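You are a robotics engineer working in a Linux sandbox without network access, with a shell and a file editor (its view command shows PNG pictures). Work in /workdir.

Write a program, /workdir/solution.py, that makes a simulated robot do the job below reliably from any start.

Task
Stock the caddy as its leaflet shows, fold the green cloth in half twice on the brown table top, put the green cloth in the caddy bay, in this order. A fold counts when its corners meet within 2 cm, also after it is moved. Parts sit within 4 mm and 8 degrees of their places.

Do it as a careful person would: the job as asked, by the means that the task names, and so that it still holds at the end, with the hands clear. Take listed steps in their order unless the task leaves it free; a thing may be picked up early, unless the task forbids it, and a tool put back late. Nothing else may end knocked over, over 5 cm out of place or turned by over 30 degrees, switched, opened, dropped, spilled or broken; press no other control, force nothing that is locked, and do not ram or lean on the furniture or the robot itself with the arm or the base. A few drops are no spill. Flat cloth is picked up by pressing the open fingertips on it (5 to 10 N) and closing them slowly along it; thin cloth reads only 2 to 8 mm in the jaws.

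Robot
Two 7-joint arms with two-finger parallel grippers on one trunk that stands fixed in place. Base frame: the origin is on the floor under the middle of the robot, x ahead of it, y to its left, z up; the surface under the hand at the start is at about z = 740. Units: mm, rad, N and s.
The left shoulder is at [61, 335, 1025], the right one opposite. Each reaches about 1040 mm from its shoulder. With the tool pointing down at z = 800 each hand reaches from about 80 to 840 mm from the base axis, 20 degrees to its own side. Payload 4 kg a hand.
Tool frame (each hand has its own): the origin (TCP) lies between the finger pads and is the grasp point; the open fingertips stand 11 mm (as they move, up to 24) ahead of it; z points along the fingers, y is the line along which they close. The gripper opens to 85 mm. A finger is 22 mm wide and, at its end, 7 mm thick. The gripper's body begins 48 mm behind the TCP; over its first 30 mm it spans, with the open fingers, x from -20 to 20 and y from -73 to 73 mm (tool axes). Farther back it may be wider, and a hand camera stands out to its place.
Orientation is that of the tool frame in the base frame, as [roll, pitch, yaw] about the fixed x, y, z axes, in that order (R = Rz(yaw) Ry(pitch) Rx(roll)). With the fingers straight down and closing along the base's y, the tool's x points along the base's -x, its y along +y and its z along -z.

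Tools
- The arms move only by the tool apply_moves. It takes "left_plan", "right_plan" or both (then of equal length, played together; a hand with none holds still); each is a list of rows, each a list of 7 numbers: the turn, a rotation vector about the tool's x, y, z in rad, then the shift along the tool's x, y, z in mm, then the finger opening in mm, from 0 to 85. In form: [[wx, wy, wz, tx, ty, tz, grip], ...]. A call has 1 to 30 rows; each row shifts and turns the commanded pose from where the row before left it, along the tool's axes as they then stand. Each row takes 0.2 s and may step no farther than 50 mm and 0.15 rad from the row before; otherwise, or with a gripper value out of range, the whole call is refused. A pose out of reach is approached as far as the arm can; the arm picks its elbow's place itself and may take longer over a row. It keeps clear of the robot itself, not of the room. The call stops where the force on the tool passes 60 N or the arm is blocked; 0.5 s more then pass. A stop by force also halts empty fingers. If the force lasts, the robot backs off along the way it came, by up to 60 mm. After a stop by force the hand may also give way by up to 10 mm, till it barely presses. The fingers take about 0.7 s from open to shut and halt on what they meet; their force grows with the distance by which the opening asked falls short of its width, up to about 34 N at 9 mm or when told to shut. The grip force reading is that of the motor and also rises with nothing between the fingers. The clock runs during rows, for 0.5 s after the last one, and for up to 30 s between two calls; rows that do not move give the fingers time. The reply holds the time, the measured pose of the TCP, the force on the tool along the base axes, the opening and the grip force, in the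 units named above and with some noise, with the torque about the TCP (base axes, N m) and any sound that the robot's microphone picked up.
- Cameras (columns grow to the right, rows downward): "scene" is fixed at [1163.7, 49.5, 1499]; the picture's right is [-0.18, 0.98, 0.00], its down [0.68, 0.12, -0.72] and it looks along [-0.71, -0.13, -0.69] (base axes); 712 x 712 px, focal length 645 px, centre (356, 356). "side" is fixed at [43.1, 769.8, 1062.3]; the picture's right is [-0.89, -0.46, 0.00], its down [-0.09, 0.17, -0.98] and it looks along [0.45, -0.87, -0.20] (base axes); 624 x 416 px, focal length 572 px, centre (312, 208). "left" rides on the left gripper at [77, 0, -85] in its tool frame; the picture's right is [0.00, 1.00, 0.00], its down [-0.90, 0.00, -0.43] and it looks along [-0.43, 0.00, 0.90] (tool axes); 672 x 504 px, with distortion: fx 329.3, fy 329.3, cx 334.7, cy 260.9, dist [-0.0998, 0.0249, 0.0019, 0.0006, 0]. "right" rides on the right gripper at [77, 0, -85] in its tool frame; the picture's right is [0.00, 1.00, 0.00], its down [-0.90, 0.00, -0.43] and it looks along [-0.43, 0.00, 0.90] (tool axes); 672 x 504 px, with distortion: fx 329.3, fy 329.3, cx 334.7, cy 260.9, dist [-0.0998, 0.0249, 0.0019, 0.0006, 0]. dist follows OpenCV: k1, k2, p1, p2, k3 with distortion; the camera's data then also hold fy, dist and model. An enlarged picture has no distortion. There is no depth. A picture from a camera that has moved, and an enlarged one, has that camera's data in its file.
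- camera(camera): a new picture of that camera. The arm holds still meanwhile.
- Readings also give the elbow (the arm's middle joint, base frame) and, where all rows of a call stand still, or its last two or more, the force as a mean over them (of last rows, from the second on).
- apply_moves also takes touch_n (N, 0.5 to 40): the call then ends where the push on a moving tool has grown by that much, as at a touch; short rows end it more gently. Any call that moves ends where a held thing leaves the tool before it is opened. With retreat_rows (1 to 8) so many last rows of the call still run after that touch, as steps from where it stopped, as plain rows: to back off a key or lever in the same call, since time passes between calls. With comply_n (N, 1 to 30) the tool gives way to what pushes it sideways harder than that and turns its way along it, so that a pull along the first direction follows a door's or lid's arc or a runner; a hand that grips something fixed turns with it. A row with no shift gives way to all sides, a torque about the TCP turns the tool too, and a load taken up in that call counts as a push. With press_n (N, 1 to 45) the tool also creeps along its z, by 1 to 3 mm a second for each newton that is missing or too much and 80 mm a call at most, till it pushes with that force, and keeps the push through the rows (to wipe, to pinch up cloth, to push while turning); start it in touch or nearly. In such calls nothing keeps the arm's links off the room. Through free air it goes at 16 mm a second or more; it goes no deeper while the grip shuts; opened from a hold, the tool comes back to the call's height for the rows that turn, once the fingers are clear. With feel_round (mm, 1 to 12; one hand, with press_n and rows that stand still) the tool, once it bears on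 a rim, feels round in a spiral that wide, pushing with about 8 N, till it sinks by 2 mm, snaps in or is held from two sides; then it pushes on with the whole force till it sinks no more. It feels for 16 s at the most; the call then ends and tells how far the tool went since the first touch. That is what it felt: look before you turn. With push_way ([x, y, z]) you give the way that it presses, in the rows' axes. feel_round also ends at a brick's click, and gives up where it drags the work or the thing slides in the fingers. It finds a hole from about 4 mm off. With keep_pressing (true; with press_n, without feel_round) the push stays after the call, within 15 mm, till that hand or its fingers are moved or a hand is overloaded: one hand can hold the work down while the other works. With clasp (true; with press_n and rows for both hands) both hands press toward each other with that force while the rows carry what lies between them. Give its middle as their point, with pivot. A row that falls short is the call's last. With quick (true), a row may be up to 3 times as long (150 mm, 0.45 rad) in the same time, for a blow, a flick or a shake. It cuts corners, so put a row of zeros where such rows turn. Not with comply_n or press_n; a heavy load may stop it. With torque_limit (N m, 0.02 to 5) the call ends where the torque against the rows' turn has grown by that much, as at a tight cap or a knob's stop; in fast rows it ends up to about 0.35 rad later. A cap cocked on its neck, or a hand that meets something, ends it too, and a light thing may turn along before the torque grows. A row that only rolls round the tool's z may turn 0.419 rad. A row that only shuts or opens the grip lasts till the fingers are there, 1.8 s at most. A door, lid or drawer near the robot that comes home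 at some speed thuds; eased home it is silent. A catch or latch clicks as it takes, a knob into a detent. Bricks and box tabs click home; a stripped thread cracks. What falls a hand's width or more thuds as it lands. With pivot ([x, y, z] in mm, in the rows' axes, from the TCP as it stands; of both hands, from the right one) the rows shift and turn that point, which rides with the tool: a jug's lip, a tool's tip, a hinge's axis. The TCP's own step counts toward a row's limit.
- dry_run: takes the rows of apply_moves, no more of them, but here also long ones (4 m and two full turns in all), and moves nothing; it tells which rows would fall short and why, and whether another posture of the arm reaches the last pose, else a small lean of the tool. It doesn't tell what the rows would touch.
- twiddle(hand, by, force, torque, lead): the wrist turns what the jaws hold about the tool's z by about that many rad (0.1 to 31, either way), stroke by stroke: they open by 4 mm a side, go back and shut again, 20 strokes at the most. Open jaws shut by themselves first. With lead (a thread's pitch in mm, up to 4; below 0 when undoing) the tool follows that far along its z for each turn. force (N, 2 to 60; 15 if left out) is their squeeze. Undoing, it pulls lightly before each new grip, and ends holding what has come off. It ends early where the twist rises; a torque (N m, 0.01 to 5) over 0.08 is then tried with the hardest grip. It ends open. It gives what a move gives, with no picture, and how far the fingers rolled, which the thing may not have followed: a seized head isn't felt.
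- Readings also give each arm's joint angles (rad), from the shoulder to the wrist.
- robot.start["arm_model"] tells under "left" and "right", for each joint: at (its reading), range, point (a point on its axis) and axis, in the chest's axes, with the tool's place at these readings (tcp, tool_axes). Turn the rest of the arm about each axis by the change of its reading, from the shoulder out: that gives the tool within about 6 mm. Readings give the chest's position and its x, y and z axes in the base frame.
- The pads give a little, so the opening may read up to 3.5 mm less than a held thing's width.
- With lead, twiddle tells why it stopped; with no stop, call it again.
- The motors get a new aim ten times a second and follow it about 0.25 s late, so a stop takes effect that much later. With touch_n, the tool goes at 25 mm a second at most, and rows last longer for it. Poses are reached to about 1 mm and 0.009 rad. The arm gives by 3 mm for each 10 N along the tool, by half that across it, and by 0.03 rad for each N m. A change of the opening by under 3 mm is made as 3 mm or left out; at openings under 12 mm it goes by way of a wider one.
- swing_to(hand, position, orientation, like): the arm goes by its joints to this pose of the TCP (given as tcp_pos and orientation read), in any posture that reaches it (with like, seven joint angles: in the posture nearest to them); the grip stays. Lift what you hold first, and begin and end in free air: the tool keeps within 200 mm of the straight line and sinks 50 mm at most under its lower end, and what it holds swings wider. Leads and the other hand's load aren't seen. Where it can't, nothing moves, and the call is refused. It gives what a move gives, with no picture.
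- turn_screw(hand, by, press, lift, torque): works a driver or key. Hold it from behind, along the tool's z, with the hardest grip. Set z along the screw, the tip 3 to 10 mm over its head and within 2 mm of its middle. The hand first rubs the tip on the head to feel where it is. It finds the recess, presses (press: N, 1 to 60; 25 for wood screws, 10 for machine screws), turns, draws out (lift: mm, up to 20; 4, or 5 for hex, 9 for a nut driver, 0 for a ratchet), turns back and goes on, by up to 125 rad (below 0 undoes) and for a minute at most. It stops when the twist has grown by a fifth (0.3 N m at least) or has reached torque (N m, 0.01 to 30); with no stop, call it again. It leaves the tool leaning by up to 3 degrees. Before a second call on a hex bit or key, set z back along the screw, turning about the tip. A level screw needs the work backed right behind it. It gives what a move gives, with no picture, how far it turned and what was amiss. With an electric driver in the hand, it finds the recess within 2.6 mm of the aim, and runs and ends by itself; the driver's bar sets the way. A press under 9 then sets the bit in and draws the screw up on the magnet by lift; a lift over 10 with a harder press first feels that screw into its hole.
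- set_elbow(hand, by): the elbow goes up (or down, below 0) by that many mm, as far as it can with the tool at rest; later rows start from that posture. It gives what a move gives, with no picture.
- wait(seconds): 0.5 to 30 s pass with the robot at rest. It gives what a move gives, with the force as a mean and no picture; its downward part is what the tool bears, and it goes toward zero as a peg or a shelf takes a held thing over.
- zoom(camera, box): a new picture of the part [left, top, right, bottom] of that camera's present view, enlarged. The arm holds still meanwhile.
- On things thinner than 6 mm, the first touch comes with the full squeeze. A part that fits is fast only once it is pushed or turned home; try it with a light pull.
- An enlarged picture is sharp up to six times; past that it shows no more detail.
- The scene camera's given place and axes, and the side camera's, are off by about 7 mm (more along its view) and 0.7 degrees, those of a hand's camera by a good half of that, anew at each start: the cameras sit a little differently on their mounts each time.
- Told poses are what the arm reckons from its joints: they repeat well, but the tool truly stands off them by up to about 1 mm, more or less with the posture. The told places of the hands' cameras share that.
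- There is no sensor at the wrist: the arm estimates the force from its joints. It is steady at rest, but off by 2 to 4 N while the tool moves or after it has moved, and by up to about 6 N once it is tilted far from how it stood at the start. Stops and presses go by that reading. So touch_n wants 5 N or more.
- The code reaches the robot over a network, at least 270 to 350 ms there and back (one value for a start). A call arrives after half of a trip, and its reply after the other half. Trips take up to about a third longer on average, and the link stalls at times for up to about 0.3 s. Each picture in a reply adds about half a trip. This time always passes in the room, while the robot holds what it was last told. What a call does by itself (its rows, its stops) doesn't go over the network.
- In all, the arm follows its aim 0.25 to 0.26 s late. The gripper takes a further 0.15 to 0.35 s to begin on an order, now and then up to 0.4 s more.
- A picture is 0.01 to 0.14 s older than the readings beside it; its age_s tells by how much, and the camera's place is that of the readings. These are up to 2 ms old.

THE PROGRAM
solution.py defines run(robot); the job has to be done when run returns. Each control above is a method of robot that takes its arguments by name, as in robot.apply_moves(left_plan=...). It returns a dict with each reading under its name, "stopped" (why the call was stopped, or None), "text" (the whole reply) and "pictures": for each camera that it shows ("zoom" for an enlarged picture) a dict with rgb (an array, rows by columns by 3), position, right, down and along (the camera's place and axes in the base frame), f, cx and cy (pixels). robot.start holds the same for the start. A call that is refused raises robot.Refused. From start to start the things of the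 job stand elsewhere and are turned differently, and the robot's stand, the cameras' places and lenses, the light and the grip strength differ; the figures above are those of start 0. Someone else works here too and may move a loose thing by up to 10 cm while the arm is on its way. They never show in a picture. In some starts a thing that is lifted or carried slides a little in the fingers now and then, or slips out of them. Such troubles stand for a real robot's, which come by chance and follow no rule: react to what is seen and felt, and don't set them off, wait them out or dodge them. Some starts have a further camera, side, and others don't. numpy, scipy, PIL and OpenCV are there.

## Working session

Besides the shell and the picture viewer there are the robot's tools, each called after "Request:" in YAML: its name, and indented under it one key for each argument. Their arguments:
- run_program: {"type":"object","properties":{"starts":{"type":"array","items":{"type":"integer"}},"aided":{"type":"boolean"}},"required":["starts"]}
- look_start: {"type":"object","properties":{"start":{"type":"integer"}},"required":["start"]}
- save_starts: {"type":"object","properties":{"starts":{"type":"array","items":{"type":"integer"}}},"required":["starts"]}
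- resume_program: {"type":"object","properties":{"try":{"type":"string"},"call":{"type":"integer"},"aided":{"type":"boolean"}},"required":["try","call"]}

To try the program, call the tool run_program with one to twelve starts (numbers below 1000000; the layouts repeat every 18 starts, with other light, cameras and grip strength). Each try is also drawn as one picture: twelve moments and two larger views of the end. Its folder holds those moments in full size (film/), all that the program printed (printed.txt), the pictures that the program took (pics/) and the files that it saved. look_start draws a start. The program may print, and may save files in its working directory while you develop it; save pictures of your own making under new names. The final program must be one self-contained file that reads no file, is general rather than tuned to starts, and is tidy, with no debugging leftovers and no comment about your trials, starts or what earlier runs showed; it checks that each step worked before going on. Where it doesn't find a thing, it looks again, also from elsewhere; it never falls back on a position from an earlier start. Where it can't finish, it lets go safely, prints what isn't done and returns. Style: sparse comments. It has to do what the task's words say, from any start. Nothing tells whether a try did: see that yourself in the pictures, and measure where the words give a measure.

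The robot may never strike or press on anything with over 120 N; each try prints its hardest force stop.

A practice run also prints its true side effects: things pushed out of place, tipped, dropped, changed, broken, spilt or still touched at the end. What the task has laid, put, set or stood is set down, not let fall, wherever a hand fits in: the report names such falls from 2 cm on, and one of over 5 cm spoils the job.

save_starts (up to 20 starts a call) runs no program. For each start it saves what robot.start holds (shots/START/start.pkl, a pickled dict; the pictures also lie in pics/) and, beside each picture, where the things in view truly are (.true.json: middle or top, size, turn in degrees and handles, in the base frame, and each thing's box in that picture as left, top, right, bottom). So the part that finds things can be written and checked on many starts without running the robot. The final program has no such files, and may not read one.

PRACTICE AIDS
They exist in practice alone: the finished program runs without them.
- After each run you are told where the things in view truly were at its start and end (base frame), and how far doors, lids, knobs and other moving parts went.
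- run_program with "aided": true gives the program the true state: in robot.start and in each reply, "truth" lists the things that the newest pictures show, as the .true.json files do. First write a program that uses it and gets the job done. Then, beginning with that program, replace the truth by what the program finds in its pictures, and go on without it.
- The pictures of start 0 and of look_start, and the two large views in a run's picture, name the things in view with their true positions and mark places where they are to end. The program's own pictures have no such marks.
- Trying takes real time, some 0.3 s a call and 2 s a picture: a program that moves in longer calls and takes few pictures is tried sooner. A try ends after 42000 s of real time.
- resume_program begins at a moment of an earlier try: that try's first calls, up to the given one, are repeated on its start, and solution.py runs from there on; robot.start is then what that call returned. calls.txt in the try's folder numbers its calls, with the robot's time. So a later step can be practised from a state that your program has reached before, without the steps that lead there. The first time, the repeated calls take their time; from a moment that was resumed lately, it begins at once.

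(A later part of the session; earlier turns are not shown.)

```bash
cd /workdir; cat src/c_caddy.py src/d_parts.py
```

```text
# ---------------------------------------------------------------- the caddy

class Caddy:
    """The caddy's place. Its own x runs from the block with the holes toward the bay."""
    HALF = (162.5, 100.0)
    BAY = (-86.8, 157.0, 94.4)
    FLOOR, BLOCK, RIM, PEG_TOP = 746.0, 762.0, 770.0, 807.0
    HOLES = ((-127.6, 60.1, 24.4), (-127.6, -62.0, 15.5))
    PEG = (-127.3, -6.0)

    def __init__(self, x, y, turn):
        self.pose = np.array([x, y, turn], float)
        self.centre = np.array([x, y, 0.0])
        self.axes = rotation([0, 0, turn])

    def point(self, x, y, z):
        return self.centre + self.axes @ [x, y, z]

    def own(self, points):
        return (np.asarray(points) - self.centre) @ self.axes

    @property
    def bay(self):
        return self.point((self.BAY[0] + self.BAY[1]) / 2, 0, self.FLOOR)

    def floor(self, point):
        """The height of what bears a thing at this place."""
        own = self.own(point)
        if max(abs(own[:2]) / self.HALF) > 1:
            return TABLE
        sunk = own[0] > self.BAY[0] or any(dist(own, hole) < hole[2] - 8 for hole in self.HOLES)
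        return self.FLOOR if sunk else self.BLOCK

    def outline(self, view):
        """Points on the border of the blue paint as the camera sees it, with their outward normals."""
        (length, width), (near, far, inner) = self.HALF, self.BAY
        sides = [((-length, -85), (-length, 85), (-1, 0), self.BLOCK), ((length, -85), (length, 85), (1, 0), self.RIM),
                 ((near, -70), (near, 70), (1, 0), self.RIM), ((far, -70), (far, 70), (-1, 0), self.RIM)]
        for s in (1, -1):
            sides += [((-75, s * width), (150, s * width), (0, s), self.RIM),
                      ((-155, s * width), (-105, s * width), (0, s), self.BLOCK),
                      ((-65, s * inner), (135, s * inner), (0, -s), self.RIM)]
        rows = [[*p, *n, top, self.FLOOR] for a, b, n, top in sides for p in np.linspace(a, b, 12)]
        rows += [[x + r * n[0], y + r * n[1], -n[0], -n[1], self.BLOCK, self.BLOCK]
                 for x, y, r in self.HOLES for n in ring(32)]
        rows = np.array(rows)
        points, normals = rows[:, :2] @ self.axes.T[:2] + self.centre, rows[:, 2:4] @ self.axes.T[:2]
        facing = ((view.told - points) * normals).sum(1) > 0
        points[:, 2] = np.where(facing, rows[:, 5], rows[:, 4])
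        return points + normals * view.local(points)[:, 2:] * 0.2 / view.focal[0], normals


def spot_caddy(views):
    """Matches the caddy's plan against the blue in the pictures."""
    cells = grid((200, -750), (1050, 600), 4, 764)
    blue = sum(v.sample(cells, v.tone('blue')) * v.shows(cells) for v in views).astype(np.float32)
    patch = grid((-216, -216), (217, 217), 4, 0)
    best = (0, None)
    for turn in np.arange(0, 2 * np.pi, 0.06):
        x, y = np.moveaxis(Caddy(0, 0, turn).own(patch)[..., :2], -1, 0)
        outside = np.maximum(abs(x) - Caddy.HALF[0], abs(y) - Caddy.HALF[1])
        paint = (outside < 4) & ((outside > -11) | (x < Caddy.BAY[0]))
        kernel = paint - 0.6 * (~paint & (outside < 22))
        score = cv2.filter2D(blue, -1, (kernel / paint.sum()).astype(np.float32), borderType=cv2.BORDER_CONSTANT)
        k = np.unravel_index(np.argmax(score), score.shape)
        if score[k] > best[0]:
            best = (score[k], Caddy(*cells[k][:2], turn))
    return best[1] if best[0] > 0.3 else None


def fit_caddy(caddy, views, reaches, mount=None, covers=()):
    """Snaps the caddy to the pictures' edges, and with it the camera's `mount` if given. None if it won't fit."""
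    free = 3 if mount is None else 9
    images = [v.contrast('blue') for v in views]
    for reach in reaches:
        found, expected = [], 0
        for view, image in zip(views, images):
            points, normals = caddy.outline(view)
            shown = view.shows(points) & ~view.hidden(points, covers)
            hits, sound = view.edges(points, normals, image, reach, 18)
            sound &= shown
            expected += ((normals[shown] @ caddy.axes)[:, :2] ** 2).sum(0)
            found.append((view, view.local(hits[sound]), caddy.own(points[sound]), normals[sound] @ caddy.axes))
        if sum(len(f[1]) for f in found) < 20:
            return None

        def misses(x):
            trial, shift = Caddy(*x[:3]), None if mount is None else x[3:]
            return np.concatenate([((trial.own(v.lift(rays, p[:, 2], shift)) - p) * n).sum(1)
                                   for v, rays, p, n in found] + [x[3:] / MOUNT_SPREAD[:free - 3]] * 4)

        start = caddy.pose if mount is None else np.r_[caddy.pose, mount]
        fit = least_squares(misses, start, loss='cauchy', f_scale=reach / 6,
                            x_scale=np.r_[3, 3, 0.02, MOUNT_SPREAD][:free])
        caddy = Caddy(*fit.x[:3])
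        if mount is not None:
            mount[:] = fit.x[3:]
    normals = np.concatenate([f[3] for f in found])
    agreeing = (normals[abs(fit.fun[:len(normals)]) < 1.2, :2] ** 2).sum(0)
    return caddy if np.all(agreeing > np.maximum(0.55 * expected, 4)) else None


# ---------------------------------------------------------------- the parts

class Part:
    """A round part. Its mark is the cylinder (colour, radius, from and to what height) by which it is seen."""

    def __init__(self, name, radius, height, mark, hold, seat):
        self.name, self.radius, self.height = name, radius, height
        self.tone, self.mark = mark[0], mark[1:]
        self.mark_middle, self.hold, self.seat = (mark[2] + mark[3]) / 2, hold, seat
        self.entry = Caddy.PEG_TOP if seat[2] == Caddy.BLOCK else Caddy.BLOCK
        self.foot, self.axis, self.in_camera, self.seated = None, Z, None, False

    def rims(self, foot, axis, mark=None):
        radius, low, high = mark or self.mark
        a = unit(np.cross(axis, X if abs(axis[0]) < 0.7 else Y))
        rim = radius * ring(48) @ np.array([a, np.cross(axis, a), axis])
        return np.r_[foot + low * axis + rim, foot + high * axis + rim]

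    def body(self, foot, axis, margin=0):
        return self.rims(foot, axis, (self.radius + margin, -margin, self.height + margin))

    @property
    def standing(self):
        return self.axis[2] > 0.7


def leaflet_parts():
    """The parts in the order of the leaflet's steps, each with its seat in the caddy."""
    return [Part('filler tub', 24.5, 42, ('red', 24.4, 34.2, 41.7), 25, (*Caddy.HOLES[0][:2], Caddy.FLOOR)),
            Part('roller sleeve', 17, 76, ('yellow', 16.7, 1.7, 76.1), 44, (*Caddy.PEG, Caddy.BLOCK)),
            Part('stain bottle', 14.5, 66, ('grey', 10.4, 51.3, 66), 24, (*Caddy.HOLES[1][:2], Caddy.FLOOR))]


def fit_part(view, part, placing, spread, reaches=(5, 2.5, 1.5)):
    """Fits the mark's silhouette; placing(x) gives (foot, axis). Gives them and the share of the edge that agrees."""
    ways, axes, x = ring(60), view.pose()[1], np.zeros(len(spread))

    def extremes(x):
        rims = part.rims(*placing(x))
        d = view.local(rims)
        out = d / d[:, 2:] @ ways.T
        return rims[out.argmax(0)], out.max(0), d[:, 2].mean()

    for reach in reaches:
        points, _, depth = extremes(x)
        # The glossy cap has no steady colour of its own: close by, any edge will do.
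        image = view.shades if part.tone == 'grey' and reach <= 3 else view.contrast(part.tone)
        hits, sound = view.edges(points, ways @ axes.T, image, reach, 7)
        if sound.sum() < 12:
            return (*placing(x), 0.0)
        d = view.local(hits)
        seen = (d / d[:, 2:] * ways).sum(1)
        fit = least_squares(lambda x: np.r_[((extremes(x)[1] - seen) * depth)[sound], x / spread], x,
                            loss='cauchy', f_scale=reach / 5, x_scale=spread)
        x = fit.x
    agree = (abs(fit.fun[:sound.sum()]) < 0.5 + depth / 500).sum() / max(view.shows(points).sum(), 24)
    return (*placing(x), agree)


def guess_part(view, part, floor):
    """Poses (foot, axis), standing or lying, that would explain a blob of the mark's colour."""
    mask = cv2.morphologyEx(view.tone(part.tone).astype(np.uint8), cv2.MORPH_OPEN, np.ones((3, 3)))
    for contour in cv2.findContours(mask, cv2.RETR_EXTERNAL, cv2.CHAIN_APPROX_SIMPLE)[0]:
        blob = cv2.convexHull(contour).astype(np.float32) + 0.5
        m = cv2.moments(blob)
        if m['m00'] < 40 or cv2.contourArea(contour) < 0.5 * m['m00']:
            continue
        ray = view.ray([m['m10'] / m['m00'], m['m01'] / m['m00']])
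        for level, (rise, axes) in product((TABLE, Caddy.FLOOR, Caddy.BLOCK),
                                           ((part.mark_middle, [Z]), (part.radius, ring(24)))):
            centre = view.lift(ray, level + rise)
            if not (250 < centre[0] < 1050 and abs(centre[1]) < 750 and view.shows(centre) and floor(centre) == level):
                continue
            for axis in axes:
                shape = view.hull(part.rims(centre - part.mark_middle * axis, axis))
                common = cv2.intersectConvexConvex(shape, blob)[0]
                if common > 0.5 * (cv2.contourArea(shape) + m['m00'] - common):
                    yield centre - part.mark_middle * axis, axis


def patch(view, points):
    """The window round the points' silhouette, and masks of what lies inside it and just round it."""
    shape = view.hull(points)[:, 0] - 0.5
    low = np.maximum(shape.min(0).astype(int) - 12, 0)
    high = shape.max(0).astype(int) + 13
    window = np.s_[low[1]:high[1], low[0]:high[0]]
    inside = np.zeros(view.rgb[window].shape[:2], np.uint8)
    cv2.fillConvexPoly(inside, ((shape - low) * 16).astype(np.int32), 1, shift=4)
    return window, inside > 0, cv2.dilate(inside, np.ones((17, 17))) > cv2.dilate(inside, np.ones((3, 3)))


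def evidence(view, part, foot, axis):
    """How much more of the mark's colour the picture has inside its silhouette than just round it."""
    if not view.shows(foot + axis * part.mark[2]):
        return 0.0
    window, inside, around = patch(view, part.rims(foot, axis))
    colour = view.tone(part.tone)[window]
    return float(colour[inside].mean() - 1.5 * colour[around].mean()) if around.any() else 0.0


def prominence(view, part, foot, axis):
    """How much more the whole body differs from its surroundings than these do among themselves."""
    if not view.shows(foot + axis * part.height / 2):
        return 0.0
    window, inside, around = patch(view, part.body(foot, axis))
    shades = view.shades[window]
    odd = np.minimum(np.linalg.norm(shades - np.median(shades[around], 0), axis=-1) / 25, 1)
    return float(odd[inside].mean() - odd[around].mean())


def spot_part(views, part, floor):
    """The pose (foot, axis) on which two pictures from different places agree best, or None."""
    def score(foot, axis):
        scores = sorted(evidence(view, part, foot, axis) for view in views)
        return (scores[-1] + 2 * scores[-2]) / 3 - (0 if axis[2] else 0.06)

    best = max((pose for view in views for pose in guess_part(view, part, floor)), key=lambda p: score(*p), default=None)
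    if best is None or score(*best) < 0.45:
        return None
    if best[1][2]:
        return best
    mark = best[0] + part.mark_middle * best[1]
    return max(((mark - part.mark_middle * axis, axis) for axis in ring(48)),
               key=lambda pose: score(*pose) + sum(prominence(view, part, *pose) for view in views))
```

```bash
cd /workdir; cat src/d_sheet.py src/e_arm.py
```

```text
# ---------------------------------------------------------------- the cloth

CLOTH = np.array([305.0, 365.0])


def disc(radius):
    return cv2.getStructuringElement(cv2.MORPH_ELLIPSE, (2 * radius + 1,) * 2)


def largest(mask):
    """The mask's largest patch, without holes."""
    contours = cv2.findContours(mask.astype(np.uint8), cv2.RETR_EXTERNAL, cv2.CHAIN_APPROX_NONE)[0]
    patch = np.zeros(mask.shape, np.uint8)
    return cv2.drawContours(patch, [max(contours, key=cv2.contourArea)], -1, 1, -1) if contours else patch


def spot_cloth(views):
    """The middle of the green that the pictures show on the table, or None."""
    cells = grid((280, -600), (1000, 750), 4, TABLE)
    green = sum(v.sample(cells, v.tone('green')) * v.shows(cells) for v in views) > 0.5
    patch = cells[largest(cv2.morphologyEx(green.astype(np.uint8), cv2.MORPH_CLOSE, disc(2))) > 0]
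    return patch.mean(0) if len(patch) > 300 else None


class Sheet:
    """The cloth's outline in one picture, laid on the height z: a point for each square millimetre."""

    def __init__(self, view, around, z=TABLE + 1.5):
        cells = grid(around - 380, around + 380, 1, z)
        shown = view.shows(cells)
        green = (view.sample(cells, view.tone('green')) > 0.5) & shown
        green = largest(cv2.morphologyEx(cv2.morphologyEx(green.astype(np.uint8), cv2.MORPH_CLOSE, disc(5)),
                                         cv2.MORPH_OPEN, disc(2)))
        if green.sum() < 3000:
            raise Failed('the cloth is not in view')
        # A pale stripe may run along the edge; it is less red than the table.
        red, near = view.sample(cells, view.hues[0]), cv2.dilate(green, disc(6)) > 0
        table = np.percentile(red[(cv2.dilate(green, disc(14)) > 0) & ~near & shown], 70)
        pale = (red < table - 0.17) & (view.sample(cells, view.hues[1]) < 0.05) & near & shown
        self.view, self.cells, self.mask = view, cells, largest(pale | (green > 0))
        self.points = cells[self.mask > 0]
        self.centre, self.area = self.points.mean(0), len(self.points)

    def edge(self, origin, way):
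        """Where the line from the origin along `way` leaves the cloth."""
        offsets = self.points - origin
        along = (offsets @ way)[abs(offsets @ np.cross(Z, way)) < 8]
        if len(along) < 200:
            raise Failed('the cloth lies oddly')
        return origin + way * (np.sort(along)[-48:].mean() + 1.5)

    def unmoved(self, view, near):
        """Whether a later picture shows the outline still in its place round that point."""
        close = (np.linalg.norm((self.cells - near)[..., :2], axis=-1) < 170) & view.shows(self.cells)
        green = view.sample(self.cells, view.tone('green'))
        inner, outer = (change(self.mask, disc(8)) != change(self.mask, disc(20)) for change in (cv2.erode, cv2.dilate))
        note('  unmoved', (inner & close).sum(), green[inner & close].mean(), green[outer & close].mean())  #dev
        return green[inner & close].sum() > 0.8 * (inner & close).sum() > 400 and green[outer & close].mean() < 0.1

    def turn(self):
        """The direction of the sides that run most nearly away from the robot."""
        return wrap(np.radians(cv2.minAreaRect(self.points[:, :2].astype(np.float32))[2]), np.pi / 2)

    def corners(self, turn):
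        """Near right, far right, far left and near left; NaN for one that is hidden."""
        found = []
        for way in (heading(turn + np.pi / 4 * k) for k in (-3, -1, 1, 3)):
            corner = self.points[np.argpartition(self.points @ way, -100)[-100:]].mean(0) + 6 * way
            found.append(corner if self.view.shows(corner + 9 * ring(8)).all() else np.full(3, np.nan))
        return np.array(found)


def sound_corners(corners):
    """The flat cloth's corners, with one that is hidden or rucked up rebuilt from the rest. None if they don't fit."""
    sides = np.roll(corners, -1, 0) - corners
    misfit = np.nan_to_num(abs(np.linalg.norm(sides, axis=1) - np.tile(CLOTH, 2)), nan=99)
    if np.all(misfit < 9):
        return corners
    loose = [k for k in range(4) if misfit[k - 3] < 9 and misfit[k - 2] < 9]
    if not loose:
        return None
    k, corners = min(loose, key=lambda k: abs(sides[k - 3] @ sides[k - 2])), corners.copy()
    corners[k] = corners[k - 1] + corners[k - 3] - corners[k - 2]
    return corners


def calibrate_on_cloth(sheets, mount):
    """Sets the camera's `mount` so that its pictures of the flat cloth agree. Gives the corners, or None."""
    turn = sheets[0].turn()
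    rays = [s.view.local(s.corners(turn)) for s in sheets]

    def lifted(x):
        seen = np.array([s.view.lift(r, TABLE + 1.5, x) for s, r in zip(sheets, rays)])
        return seen, np.nansum(seen, 0) / np.where(np.isfinite(seen).any(0), np.isfinite(seen).sum(0), np.nan)

    def misses(x):
        seen, corners = lifted(x)
        sides = np.linalg.norm(corners - np.roll(corners, -1, 0), axis=1) - np.tile(CLOTH, 2)
        return np.nan_to_num(np.r_[(seen - corners)[..., :2].ravel(), sides, x / MOUNT_SPREAD * 0.7])

    x = least_squares(misses, mount, loss='soft_l1', x_scale=MOUNT_SPREAD).x
    fit = least_squares(misses, x, loss='cauchy', x_scale=MOUNT_SPREAD)
    seen, corners = lifted(fit.x)
    if (np.linalg.norm(seen - corners, axis=-1) < 3).sum() < 8:
        return None
    mount[:] = fit.x
    return sound_corners(corners)


# ---------------------------------------------------------------- the arms

DOWN = np.diag([-1.0, 1.0, -1.0])
LEVEL = np.zeros(3)
CRUISE = 895.0


def attitude(yaw, lean=LEVEL):
    """Tool axes: fingers down, turned by yaw, then tipped so that the hand's body leans along `lean` (rad)."""
    return rotation(np.cross(Z, lean)) @ rotation(yaw * Z) @ DOWN


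def yaw_and_lean(axes):
    flat = at(-axes[:, 2], 0)
    lean = flat / max(np.linalg.norm(flat), 1e-9) * np.arctan2(np.linalg.norm(flat), -axes[2, 2])
    return angle_of((rotation(-np.cross(Z, lean)) @ axes @ DOWN)[:, 0]), lean


class Arm:
    """One arm. A pose is [x, y, z, yaw, lean (3), grip]; waypoints are dicts that change some of it."""
    WRIST, REACH = 310.0, 716.0

    def __init__(self, rig, name):
        self.rig, self.name = rig, name
        self.model = rig.robot.start['arm_model'][name]
        self.chest = np.array(rig.reading['chest position'], float)
        self.shoulder = self.joints(self.model['at'])[2][1] + self.chest
        self.home = np.array([380, np.sign(self.shoulder[1]) * 480, 1020])
        self.mount, self.grip = np.zeros(6), 85.0

    def read(self, key):
        return np.array(self.rig.reading[f'{self.name}_{key}'], float)

    @property
    def position(self):
        return self.read('tcp_pos')

    @property
    def axes(self):
        return Rotation.from_euler('xyz', self.read('orientation')).as_matrix()

    @property
    def width(self):
        return float(self.read('grip_width'))

    def to_wrist(self, position, lean=LEVEL):
        return position - self.WRIST * attitude(0, lean)[:, 2] - self.shoulder

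    def roll(self, position, yaw, lean=LEVEL):
        """The yaw counted from the arm's own plane. The last joint cannot pass 0."""
        return (yaw - angle_of(self.to_wrist(position, lean))) % (2 * np.pi)

    def reaches(self, position, yaw, lean=LEVEL):
        return (np.linalg.norm(self.to_wrist(position, lean)) < self.REACH
                and 0.5 < self.roll(position, yaw, lean) < 2 * np.pi - 0.5)

    def pulled_in(self, position, lean=LEVEL):
        """The nearest place at this height that is well within reach."""
        wrist = self.to_wrist(position, lean)
        room = np.sqrt((self.REACH - 10) ** 2 - wrist[2] ** 2)
        return position - unit(at(wrist, 0)) * max(0, np.hypot(*wrist[:2]) - room)

    def pose(self):
        yaw, lean = yaw_and_lean(self.axes)
        return self.changed(np.r_[self.position, yaw, lean, self.grip], {})

    def changed(self, pose, waypoint):
        yaw, lean, grip = waypoint.get('yaw', pose[3]), waypoint.get('lean', pose[4:7]), waypoint.get('grip', pose[7])
        position = np.array(waypoint.get('to', pose[:3]), float) + waypoint.get('by', 0)
        if 'tip' in waypoint:
            position = waypoint['tip'] - attitude(yaw, lean)[:, 2] * tip_reach(grip)
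        position[2] = waypoint.get('z', position[2])
        return np.r_[position, angle_of(self.to_wrist(position, lean)) + self.roll(position, yaw, lean), lean, grip]

    def go(self, *waypoints, **options):
        return self.rig.go({self: waypoints}, **options)

    def joints(self, angles):
        """Tool place and axes, and the joints' points and axes, from the chest."""
        turn, shift, points, axes = np.eye(3), np.zeros(3), [], []
        for point, axis, change in zip(self.model['point'], self.model['axis'], np.subtract(angles, self.model['at'])):
            point, axis = np.array(point), unit(np.array(axis))
            points.append(turn @ point + shift)
            axes.append(turn @ axis)
            step = rotation(axis * change)
            shift, turn = turn @ (point - step @ point) + shift, turn @ step
        return (turn @ self.model['tcp'] + shift, turn @ np.array(self.model['tool_axes']).T,
                np.array(points), np.array(axes))

    def swing(self, position):
        """Goes there with the elbow straight up, the posture that `roll` and `reaches` reckon with."""
        goal = attitude(np.pi + np.sign(self.read('joint angles')[6]) * np.pi / 2)
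        angles = np.array([np.sign(self.model['axis'][0][2]) * angle_of(self.to_wrist(position)), 0.7, 0, 1.4, 0, 1, 0])
        for _ in range(80):
            tcp, tool, points, axes = self.joints(angles)
            miss = np.r_[(position - self.chest - tcp) / 300, Rotation.from_matrix(goal @ tool.T).as_rotvec()]
            jacobian = np.r_[np.cross(axes, tcp - points).T / 300, axes.T] * [1, 1, 0, 1, 1, 1, 1]
            step = jacobian.T @ np.linalg.solve(jacobian @ jacobian.T + 1e-3 * np.eye(6), miss)
            angles += step / max(1, abs(step).max() / 0.4)
        self.rig.call('swing_to', hand=self.name, position=position.tolist(), like=wrap(angles).tolist(),
                      orientation=Rotation.from_matrix(goal).as_euler('xyz').tolist())

    def look(self):
        picture = self.rig.robot.camera(camera=self.name)['pictures'][self.name]
        keep(self, picture)  #dev
        return View(picture, self.mount, self.width)

    def vantage(self, target, yaw, height):
        """Where the TCP goes for the camera to see the target from that high, clear of the fingers."""
        return self.pulled_in(at(target, TABLE + height - 85) + heading(yaw) * (77 - 0.2 * height))

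    def fly(self, position, yaw, lean=LEVEL, **more):
        """Goes there over everything that stands on the table."""
        here, height = self.pose(), max(position[2], CRUISE)
        self.go(dict(to=self.pulled_in(at(here, max(here[2], CRUISE)), here[4:7])),
                dict(to=self.pulled_in(at(position, height), lean), yaw=yaw, lean=lean, **more), dict(to=position))

    def look_at(self, target, yaw, height):
        position = self.vantage(target, yaw, height)
        roll = self.roll(position, yaw)
        self.fly(position, yaw + np.clip(roll, 0.55, 2 * np.pi - 0.55) - roll)
        return self.look()

    def park(self):
        self.fly(self.home, np.pi, grip=85)


class Rig:
    def __init__(self, robot):
        self.robot, self.reading = robot, robot.start
        self.left, self.right = Arm(self, 'left'), Arm(self, 'right')

    def start_views(self):
        mounts = {arm.name: arm.mount for arm in (self.left, self.right)}
        return [View(picture, mounts.get(name), 85 if name in mounts else None)
                for name, picture in self.robot.start['pictures'].items()]

    def fixed_views(self):
        """New pictures of the cameras that stand in the room."""
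        return [View(self.robot.camera(camera=name)['pictures'][name])
                for name in self.robot.start['pictures'] if name not in HANDS]

    def call(self, control, **arguments):
        try:
            self.reading = getattr(self.robot, control)(**arguments)
        except self.robot.Refused as refusal:
            raise Failed(f'{control} was refused: {refusal}') from None
        if self.reading['stopped']: note('STOP', self.reading['stopped'])  #dev
        return self.reading['stopped']

    def play(self, plans, **options):
        for arm, rows in plans.items():
            arm.grip = rows[-1][6]
        return self.call('apply_moves', **{f'{arm.name}_plan': np.array(rows, float).tolist()
                                           for arm, rows in plans.items()}, **options)

    def go(self, paths, step=45, turn=0.14, rest=0, **options):
        """Moves the arms together through their waypoints. With touch_n, tells whether a touch ended it."""
        poses = {arm: [arm.pose()] for arm in paths}
        for waypoints in zip(*paths.values()):
            legs = {arm: (poses[arm][-1], arm.changed(poses[arm][-1], w)) for arm, w in zip(paths, waypoints)}
            count = int(max(max(np.linalg.norm((b - a)[:3]) / step, np.linalg.norm((b - a)[3:7]) / turn)
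                            for a, b in legs.values())) + 1
            for arm, (a, b) in legs.items():
                poses[arm] += [np.r_[p[:7], b[7]] for p in np.linspace(a, b, count + 1)[1:]]
        rows = {}
        for arm, path in poses.items():
            path += path[-1:] * rest
            frames = [attitude(p[3], p[4:7]) for p in path]
            rows[arm] = [[*Rotation.from_matrix(f.T @ g).as_rotvec(), *f.T @ (q - p)[:3], q[7]]
                         for p, q, f, g in zip(path, path[1:], frames, frames[1:])]
        for first in range(0, len(path) - 1, 30):
            stopped = self.play({arm: rows[arm][first:first + 30] for arm in rows}, **options)
            if stopped and 'touch_n' in options:
                return True
            if stopped:
                raise Mishap(f'a move was stopped: {stopped}')
            for arm, path in poses.items():
                goal = path[min(first + 30, len(path) - 1)]
                turned = Rotation.from_matrix(arm.axes.T @ attitude(goal[3], goal[4:7])).magnitude()
                if np.linalg.norm(arm.position - goal[:3]) > 15 or turned > 0.1:
                    note('SHORT', goal, self.reading['text'])  #dev
                    raise Mishap(f'the {arm.name} hand fell short of a pose')
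        return False
```

```bash
cd /workdir; cat src/f_stock.py
```

```text
# ---------------------------------------------------------------- stocking

def hand_points(grip):
    """Points on the outside of the fingers, the gripper and its camera, in the tool frame."""
    tip, half = tip_reach(grip), grip / 2
    points = [(x * wide, y * side, z) for x in (-1, 0, 1) for y in (-1, 1) for wide, side, z in (
        (11, half + 8, tip), (11, half + 11, tip - 18), (12, half + 16, tip - 35), (16, half + 27, tip - 48),
        (20, 63 + grip / 8, -52), (20, 63 + grip / 8, -80), (20, 30, -48))]
    points += [(*p[:2], z) for p in 45 * ring(12) for z in (-80, -120)]
    points += [(x, y, -72) for x in (45, 65, 95) for y in (-46, -23, 0, 23, 46)]
    return np.array(points, float)


def clearance(points, posts):
    """Least distance of the points from upright cylinders (place, radius, top)."""
    return min([np.maximum(np.hypot(*(points[:, :2] - place[:2]).T) - radius, points[:, 2] - top).min()
                for place, radius, top in posts] + [99.0])


def tilt_of(held):
    """How far the hand leans, away from its camera, when what it holds is upright."""
    return np.arctan2(held[1][0], -held[1][2])


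class Stocking:
    """Finds the caddy and the parts and seats them, with the right hand. `held` is (foot, axis) in the tool frame."""
    RIGHTING_TILT = 0.95

    def __init__(self, rig):
        self.rig, self.arm, self.parts = rig, rig.right, leaflet_parts()
        self.caddy, self.held, self.span = None, None, 0

    def views_round(self, place):
        turns = (-1, 0, 1) if self.arm.pose()[3] < np.pi else (1, 0, -1)
        return [self.arm.look_at(place - 35 * k * Y, np.pi + k * np.pi / 2, 400) for k in turns]

    def survey(self):
        """Finds the caddy and the parts beside it, and sets the hand camera's mount by the caddy."""
        arm = self.arm
        views = self.rig.start_views()
        older = [view for view in views if view.mount is arm.mount]
        guess = spot_caddy(older) or spot_caddy(views)
        arm.swing(arm.vantage(guess.centre if guess else arm.position, np.pi, 400))
        for attempt in range(4):
            views = self.views_round((guess.centre if guess else at((560, -300 + 150 * attempt), 0)) + 95 * Y)
            guess = spot_caddy(views)
            self.caddy = guess and fit_caddy(guess, views + older, (14, 8, 4, 3), arm.mount)
            if self.caddy:
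                self.spot_parts(views)
                return
            arm.mount[:], older = 0, []
            guess = guess or spot_caddy(self.rig.fixed_views())
        raise Failed('the caddy was not found')

    def refit(self, views, guess=None):
        """Sharpens the caddy's place; tells whether the pictures show it where it was, or where guessed."""
        covers = [part.body(part.foot, part.axis, 3) for part in self.parts if part.foot is not None]
        caddy = fit_caddy(guess or self.caddy, views, (14, 8, 4, 3) if guess else (5, 3, 2), covers=covers)
        note('  caddy', caddy and caddy.point(-127, 0, 0) - self.caddy.point(-127, 0, 0))  #dev
        if caddy:
            self.caddy = caddy
            for part in self.parts:
                part.foot = caddy.point(*part.seat) if part.seated else part.foot
        return caddy is not None

    def find_caddy(self):
        for offset in (0, 150 * Y, -150 * Y):
            views = self.views_round(self.caddy.centre + offset)
            if self.refit(views, spot_caddy(views)):
                return
        raise Failed('the caddy was not found again')

    def spot_parts(self, views):
        """Notes where the pictures show the parts that are still loose; gives those."""
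        poses = {part: spot_part(views, part, self.caddy.floor) for part in self.parts if not part.seated}
        for part, pose in poses.items():
            part.foot, part.axis = pose or (part.foot, part.axis)
            told(self.rig, part, pose and pose[0], f'spot {pose and pose[1]}')  #dev
        return [part for part, pose in poses.items() if pose]

    def find(self, part):
        """Looks for the part where it was last seen, and then over the rest of the table."""
        places = [self.caddy.centre + offset for offset in (150 * Y, 0, 330 * Y, -200 * Y)]
        for place in places if part.foot is None else [part.foot, *places]:
            views = self.views_round(place)
            self.refit(views)
            if part in self.spot_parts(views):
                return
        raise Failed(f'the {part.name} was not found')

    def posts(self, but):
        """What stands on the table and on the caddy."""
        posts = [(self.caddy.point(*Caddy.PEG, 0), 8, Caddy.PEG_TOP)]
        for part in self.parts:
            if part is not but and part.foot is not None:
                top = part.body(part.foot, part.axis)[:, 2].max()
                posts += [(part.foot + k * part.height * part.axis, part.radius, top) for k in (0, 0.5, 1)]
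        return posts

    def room(self, part, position, yaw, lean, grip):
        """How much room the hand has in this pose."""
        points = position + hand_points(grip) @ attitude(yaw, lean).T
        own = self.caddy.own(points)
        outside = (abs(own[:, :2]) - Caddy.HALF).max(1)
        inside = np.min([own[:, 0] - Caddy.BAY[0], Caddy.BAY[1] - own[:, 0], Caddy.BAY[2] - abs(own[:, 1])], 0)
        # The leaflet may stand right behind a far part, leaning back.
        behind = max(part.body(part.foot, part.axis, 8)[:, 0].max(), self.caddy.centre[0] + Caddy.HALF[0] + 20)
        return min(clearance(points, self.posts(part)), np.max([outside, inside, own[:, 2] - Caddy.RIM + 16], 0).min(),
                   (behind + 0.4 * (points[:, 2] - TABLE) - points[:, 0]).min())

    def grasps(self, part):
        """Ways to take the part: the TCP's place, the yaw, the tilt and the span between the jaws."""
        across = 2 * part.radius
        if part.standing:
            for yaw, tilt in product(np.arange(24) * np.pi / 12, np.arange(-4, 5) * 0.15):
                yield part.foot + Z * (part.hold + tip_reach(across) * np.cos(tilt) + 11 * abs(tilt)), yaw, tilt, across
            return
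        ways = list(product(range(4), np.arange(-2, 3) * 0.25))
        for quarter, tilt in ways + [(0, self.RIGHTING_TILT)] * bool(part.axis[1] < -0.8):
            yaw, span = angle_of(part.axis) + quarter * np.pi / 2, part.height if quarter % 2 else across
            along = attitude(yaw, tilt * heading(yaw))[:, 2]
            tip = part.foot + part.axis * part.height / 2 + 8 * along
            tip[2] = max(tip[2], part.foot[2] - part.radius + 5 + 11 * np.sin(abs(tilt)))
            yield tip - tip_reach(span) * along, yaw, tilt, span

    def best_grasp(self, part):
        """The one with most room. The hand leans only as far as the reach asks, or to stand a lying part up."""
        options = []
        for position, yaw, tilt, span in self.grasps(part):
            lean = tilt * heading(yaw)
            if self.arm.reaches(position + 60 * Z, yaw, lean):
                room = self.room(part, position, yaw, lean, min(span + 18, 85))
                bonus = 15 * (tilt == self.RIGHTING_TILT and room > 4) or -25 * abs(tilt) - 12 * (span == part.height)
                turn = abs(self.arm.roll(position, yaw, lean) - np.pi)
                options.append((min(room, 22) + bonus - turn, position, yaw, tilt, span))
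        if not options:
            raise Failed(f'the {part.name} is out of reach')
        return max(options, key=lambda o: o[0])[1:]

    def seat_yaw(self, part):
        """The yaw with most room at the part's seat."""
        options = []
        for yaw in self.caddy.pose[2] + np.arange(0, 2 * np.pi, np.pi / 8):
            lean = tilt_of(self.held) * heading(yaw)
            position = self.caddy.point(*part.seat) - attitude(yaw, lean) @ self.held[0]
            if self.arm.reaches(position + 80 * Z, yaw, lean):
                room = self.room(part, position, yaw, lean, 2 * part.radius + 14)
                inward = -heading(yaw) @ unit(self.caddy.centre - at(position, 0))
                options.append((min(room, 18) + 3 * inward - abs(self.arm.roll(position, yaw, lean) - np.pi), yaw))
        if not options:
            raise Mishap(f'the seat of the {part.name} is out of reach')
        return max(options)[1]

    def measure(self, view, part, reaches):
        """Sharpens the part's place; tells whether the picture shows it there."""
        mark = part.foot + part.mark_middle * part.axis

        def placing(x):
            axis = rotation(x[2] * Z) @ part.axis
            return mark + at(x, 0) - part.mark_middle * axis, axis

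        foot, axis, agree = fit_part(view, part, placing, np.array([2, 2, 0.01]) * reaches[0], reaches)
        told(self.rig, part, foot, f'measure {agree:.2f} {evidence(view, part, foot, axis):.2f}')  #dev
        if agree > 0.3:
            part.foot, part.axis = foot, axis
        return agree > 0.3 and evidence(view, part, foot, axis) > 0.3

    def pick(self, part):
        """Takes hold of the part; gives the hand's tilt."""
        arm = self.arm
        position, yaw, tilt, self.span = self.best_grasp(part)
        lean, middle = tilt * heading(yaw), part.height / 2
        offset = position - part.foot - middle * part.axis
        above = Z * (part.height - part.hold + 18 if part.standing else 2 * part.radius + 12)
        arm.fly(arm.pulled_in(at(position, CRUISE), lean), yaw, lean, grip=min(self.span + 18, 85))
        for reaches in ((9, 5, 2.5), (4, 2.5, 1.5)):
            if not self.measure(arm.look(), part, reaches):
                raise Mishap(f'the {part.name} is not where it was')
            position = part.foot + middle * part.axis + offset
            arm.go(dict(to=position + above))
        if arm.go(dict(to=position + above - 10 * Z), dict(to=position), touch_n=12):
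            raise Mishap(f'the hand met something on its way to the {part.name}')
        arm.go(dict(grip=self.span - 12), rest=2)
        note('grip', part.name, arm.width, arm.read('finger_force'), 'tilt', round(tilt, 2), 'yaw', round(yaw, 2))  #dev
        if not self.holding():
            raise Mishap(f'the {part.name} is not in the jaws')
        view = arm.look()
        self.measure(view, part, (3, 2, 1.5))
        self.note_held(view, part)
        return tilt

    def holding(self):
        return abs(self.arm.width - self.span + 1) < 5

    def note_held(self, view, part):
        self.held = (part.foot - self.arm.position) @ self.arm.axes, part.axis @ self.arm.axes
        part.in_camera = view.local(part.foot), part.axis @ view.pose()[1]

    def in_hand(self, view, part):
        """Notes how the part now sits in the jaws: as before, unless the picture clearly shows that it slid."""
        if not self.holding():
            raise Mishap(f'the {part.name} slipped')
        (eye, axes), grasp, across = view.pose(), self.arm.position, self.arm.axes[:, 1]
        foot, axis = eye + axes @ part.in_camera[0], axes @ part.in_camera[1]

        def fit(sunk, tipped):
            def placing(x):
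                turn = rotation((tipped + x[2]) * across)
                return grasp + turn @ (foot - grasp) - (sunk + x[0]) * Z + x[1] * np.cross(across, Z), turn @ axis
            return fit_part(view, part, placing, np.array([4, 3, 0.05]), (3, 2, 1.5))

        now = fit(0, 0)
        if now[2] < 0.7:
            best = max((fit(sunk, tipped) for sunk in range(0, 21, 4) for tipped in np.arange(-3, 4) * 0.1),
                       key=lambda f: f[2] - np.linalg.norm(f[0] - foot) / 200)
            now = best if best[2] > now[2] + 0.15 else now
        note('  in hand', (now[0] - foot) @ self.arm.axes, 57 * (now[1] - axis), round(now[2], 2), self.arm.width)  #dev
        part.foot, part.axis = now[:2] if now[2] > 0.7 and np.linalg.norm(now[0] - foot) > 2 else (foot, axis)
        told(self.rig, part, part.foot, 'held')  #dev
        self.note_held(view, part)

    def carry(self, part, foot, yaw, tilt):
        """Takes the held part's foot to that place, as low as what stands between allows."""
        arm, lean = self.arm, tilt * heading(yaw)
        start = arm.pose()
        end = arm.changed(start, dict(to=foot - attitude(yaw, lean) @ self.held[0], yaw=yaw, lean=lean))
        points = np.r_[hand_points(self.span), part.body(*self.held), [self.held[0]]]
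        way = np.concatenate([at(p, end[2]) + points @ attitude(p[3], p[4:7]).T for p in np.linspace(start, end, 40)])
        rise = next((r for r in range(0, 90, 10) if clearance(way + r * Z, self.posts(part)) > 9), 90)
        arm.go(dict(z=end[2] + rise), dict(to=end[:3] + rise * Z, yaw=yaw, lean=lean), dict(to=end[:3]), step=35)

    def line_up(self, part):
        """Brings the part over its seat, until a picture shows both as they were thought to be."""
        for _ in range(5):
            held, above = self.held, self.caddy.point(*part.seat[:2], max(part.entry + 12, Caddy.RIM + 12))
            self.carry(part, above, self.seat_yaw(part), tilt_of(held))
            view = self.arm.look()
            self.in_hand(view, part)
            if not self.refit([view]):
                self.find_caddy()
            elif np.linalg.norm(self.held[0] - held[0]) < 4 and abs(tilt_of(self.held) - tilt_of(held)) < 0.07:
                return
        raise Mishap(f'the {part.name} could not be lined up with its seat')

    def insert(self, part):
        arm, seat = self.arm, self.caddy.point(*part.seat)
        goal, depth = seat - arm.axes @ self.held[0], part.entry - seat[2]
        arm.go(dict(to=goal + Z * (depth + 5)))
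        touched = arm.go(dict(to=goal + Z * (depth + 3)), dict(to=goal), touch_n=8, step=4)
        note('  down', touched, arm.position - goal, arm.read('contact_force'))  #dev
        if touched and arm.position[2] - goal[2] > 5:
            self.rig.play({arm: [[0] * 6 + [arm.grip]] * 3}, press_n=10, feel_round=3, push_way=(-Z @ arm.axes).tolist())
            note('  felt', arm.position - goal)  #dev
        return arm.position[2] - goal[2] < min(depth - 4, 12)

    def release(self, part):
        part.foot, part.axis = self.arm.position + self.arm.axes @ self.held[0], self.arm.axes @ self.held[1]
        self.held = None
        self.arm.go(dict(grip=min(self.span + 12, 85)))
        self.arm.go(dict(by=Z * (part.height - part.hold + 25)))

    def set_in_bay(self, part, tilt=None):
        """Sets the held part down in the bay: upright, or with a tilt as it lay, its top toward the right."""
        middle, yaws = self.caddy.bay, np.pi * np.array([1.5, 1.25, 1, 0.75, 0.5])
        if tilt is None:
            tilt, foot = tilt_of(self.held), middle
            yaw = min(yaws, key=lambda a: not self.arm.reaches(middle + 100 * Z, a, tilt * heading(a)))
        else:
            axes = {a: attitude(a, tilt * heading(a)) @ self.held[1] for a in yaws}
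            yaw = min(yaws, key=lambda a: axes[a][1] + 9 * (not self.arm.reaches(middle + 80 * Z, a, tilt * heading(a))))
            foot = middle + part.radius * Z - part.height / 2 * axes[yaw]
        self.carry(part, foot + 40 * Z, yaw, tilt)
        self.arm.go(dict(by=-20 * Z))
        self.arm.go(dict(by=-24 * Z), touch_n=7, step=4)
        self.release(part)

    def sits(self, view, part):
        self.refit([view])
        seat = self.caddy.point(*part.seat)
        foot, _, agree = fit_part(view, part, lambda x: (seat + x, Z), np.array([4, 4, 0.7]), (3, 2, 1.5))
        told(self.rig, part, foot, f'sits {agree:.2f} {foot - seat}')  #dev
        return agree > 0.4 and dist(foot, seat) < 4 and abs(foot[2] - seat[2]) < 6

    def advance(self, part):
        """One round with the part: stands it up if it lies, else seats it. Tells whether it then sits."""
        if dist(part.foot, self.caddy.point(*part.seat)) < 10:
            if self.sits(self.arm.look_at(part.foot, self.caddy.pose[2] + np.pi, 240), part):
                return True
        tilt = self.pick(part)
        if not part.standing:
            self.set_in_bay(part, None if tilt == self.RIGHTING_TILT else tilt)
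            return False
        for _ in range(3):
            self.line_up(part)
            if self.insert(part):
                self.release(part)
                return self.sits(self.arm.look(), part)
        raise Mishap(f'the {part.name} does not go into its seat')

    def let_go(self, part):
        """Frees the hand after a mishap; a part that it still holds is set down first."""
        if self.held is not None and self.holding():
            self.set_in_bay(part, None if part.standing else yaw_and_lean(self.arm.axes)[1] @ heading(self.arm.pose()[3]))
        self.held = None
        self.arm.go(dict(grip=min(self.span + 18, 85)))

    def stock(self, part):
        for attempt in range(9):
            try:
                if attempt or part.foot is None:
                    self.let_go(part)
                    self.find(part)
                if self.advance(part):
                    part.seated, part.foot, part.axis = True, self.caddy.point(*part.seat), Z
                    return
            except Mishap as mishap:
                note('MISHAP', mishap)  #dev
                self.arm.look(); self.rig.fixed_views()  #dev
                continue
        self.let_go(part)
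        raise Failed(f'the {part.name} could not be seated')
```

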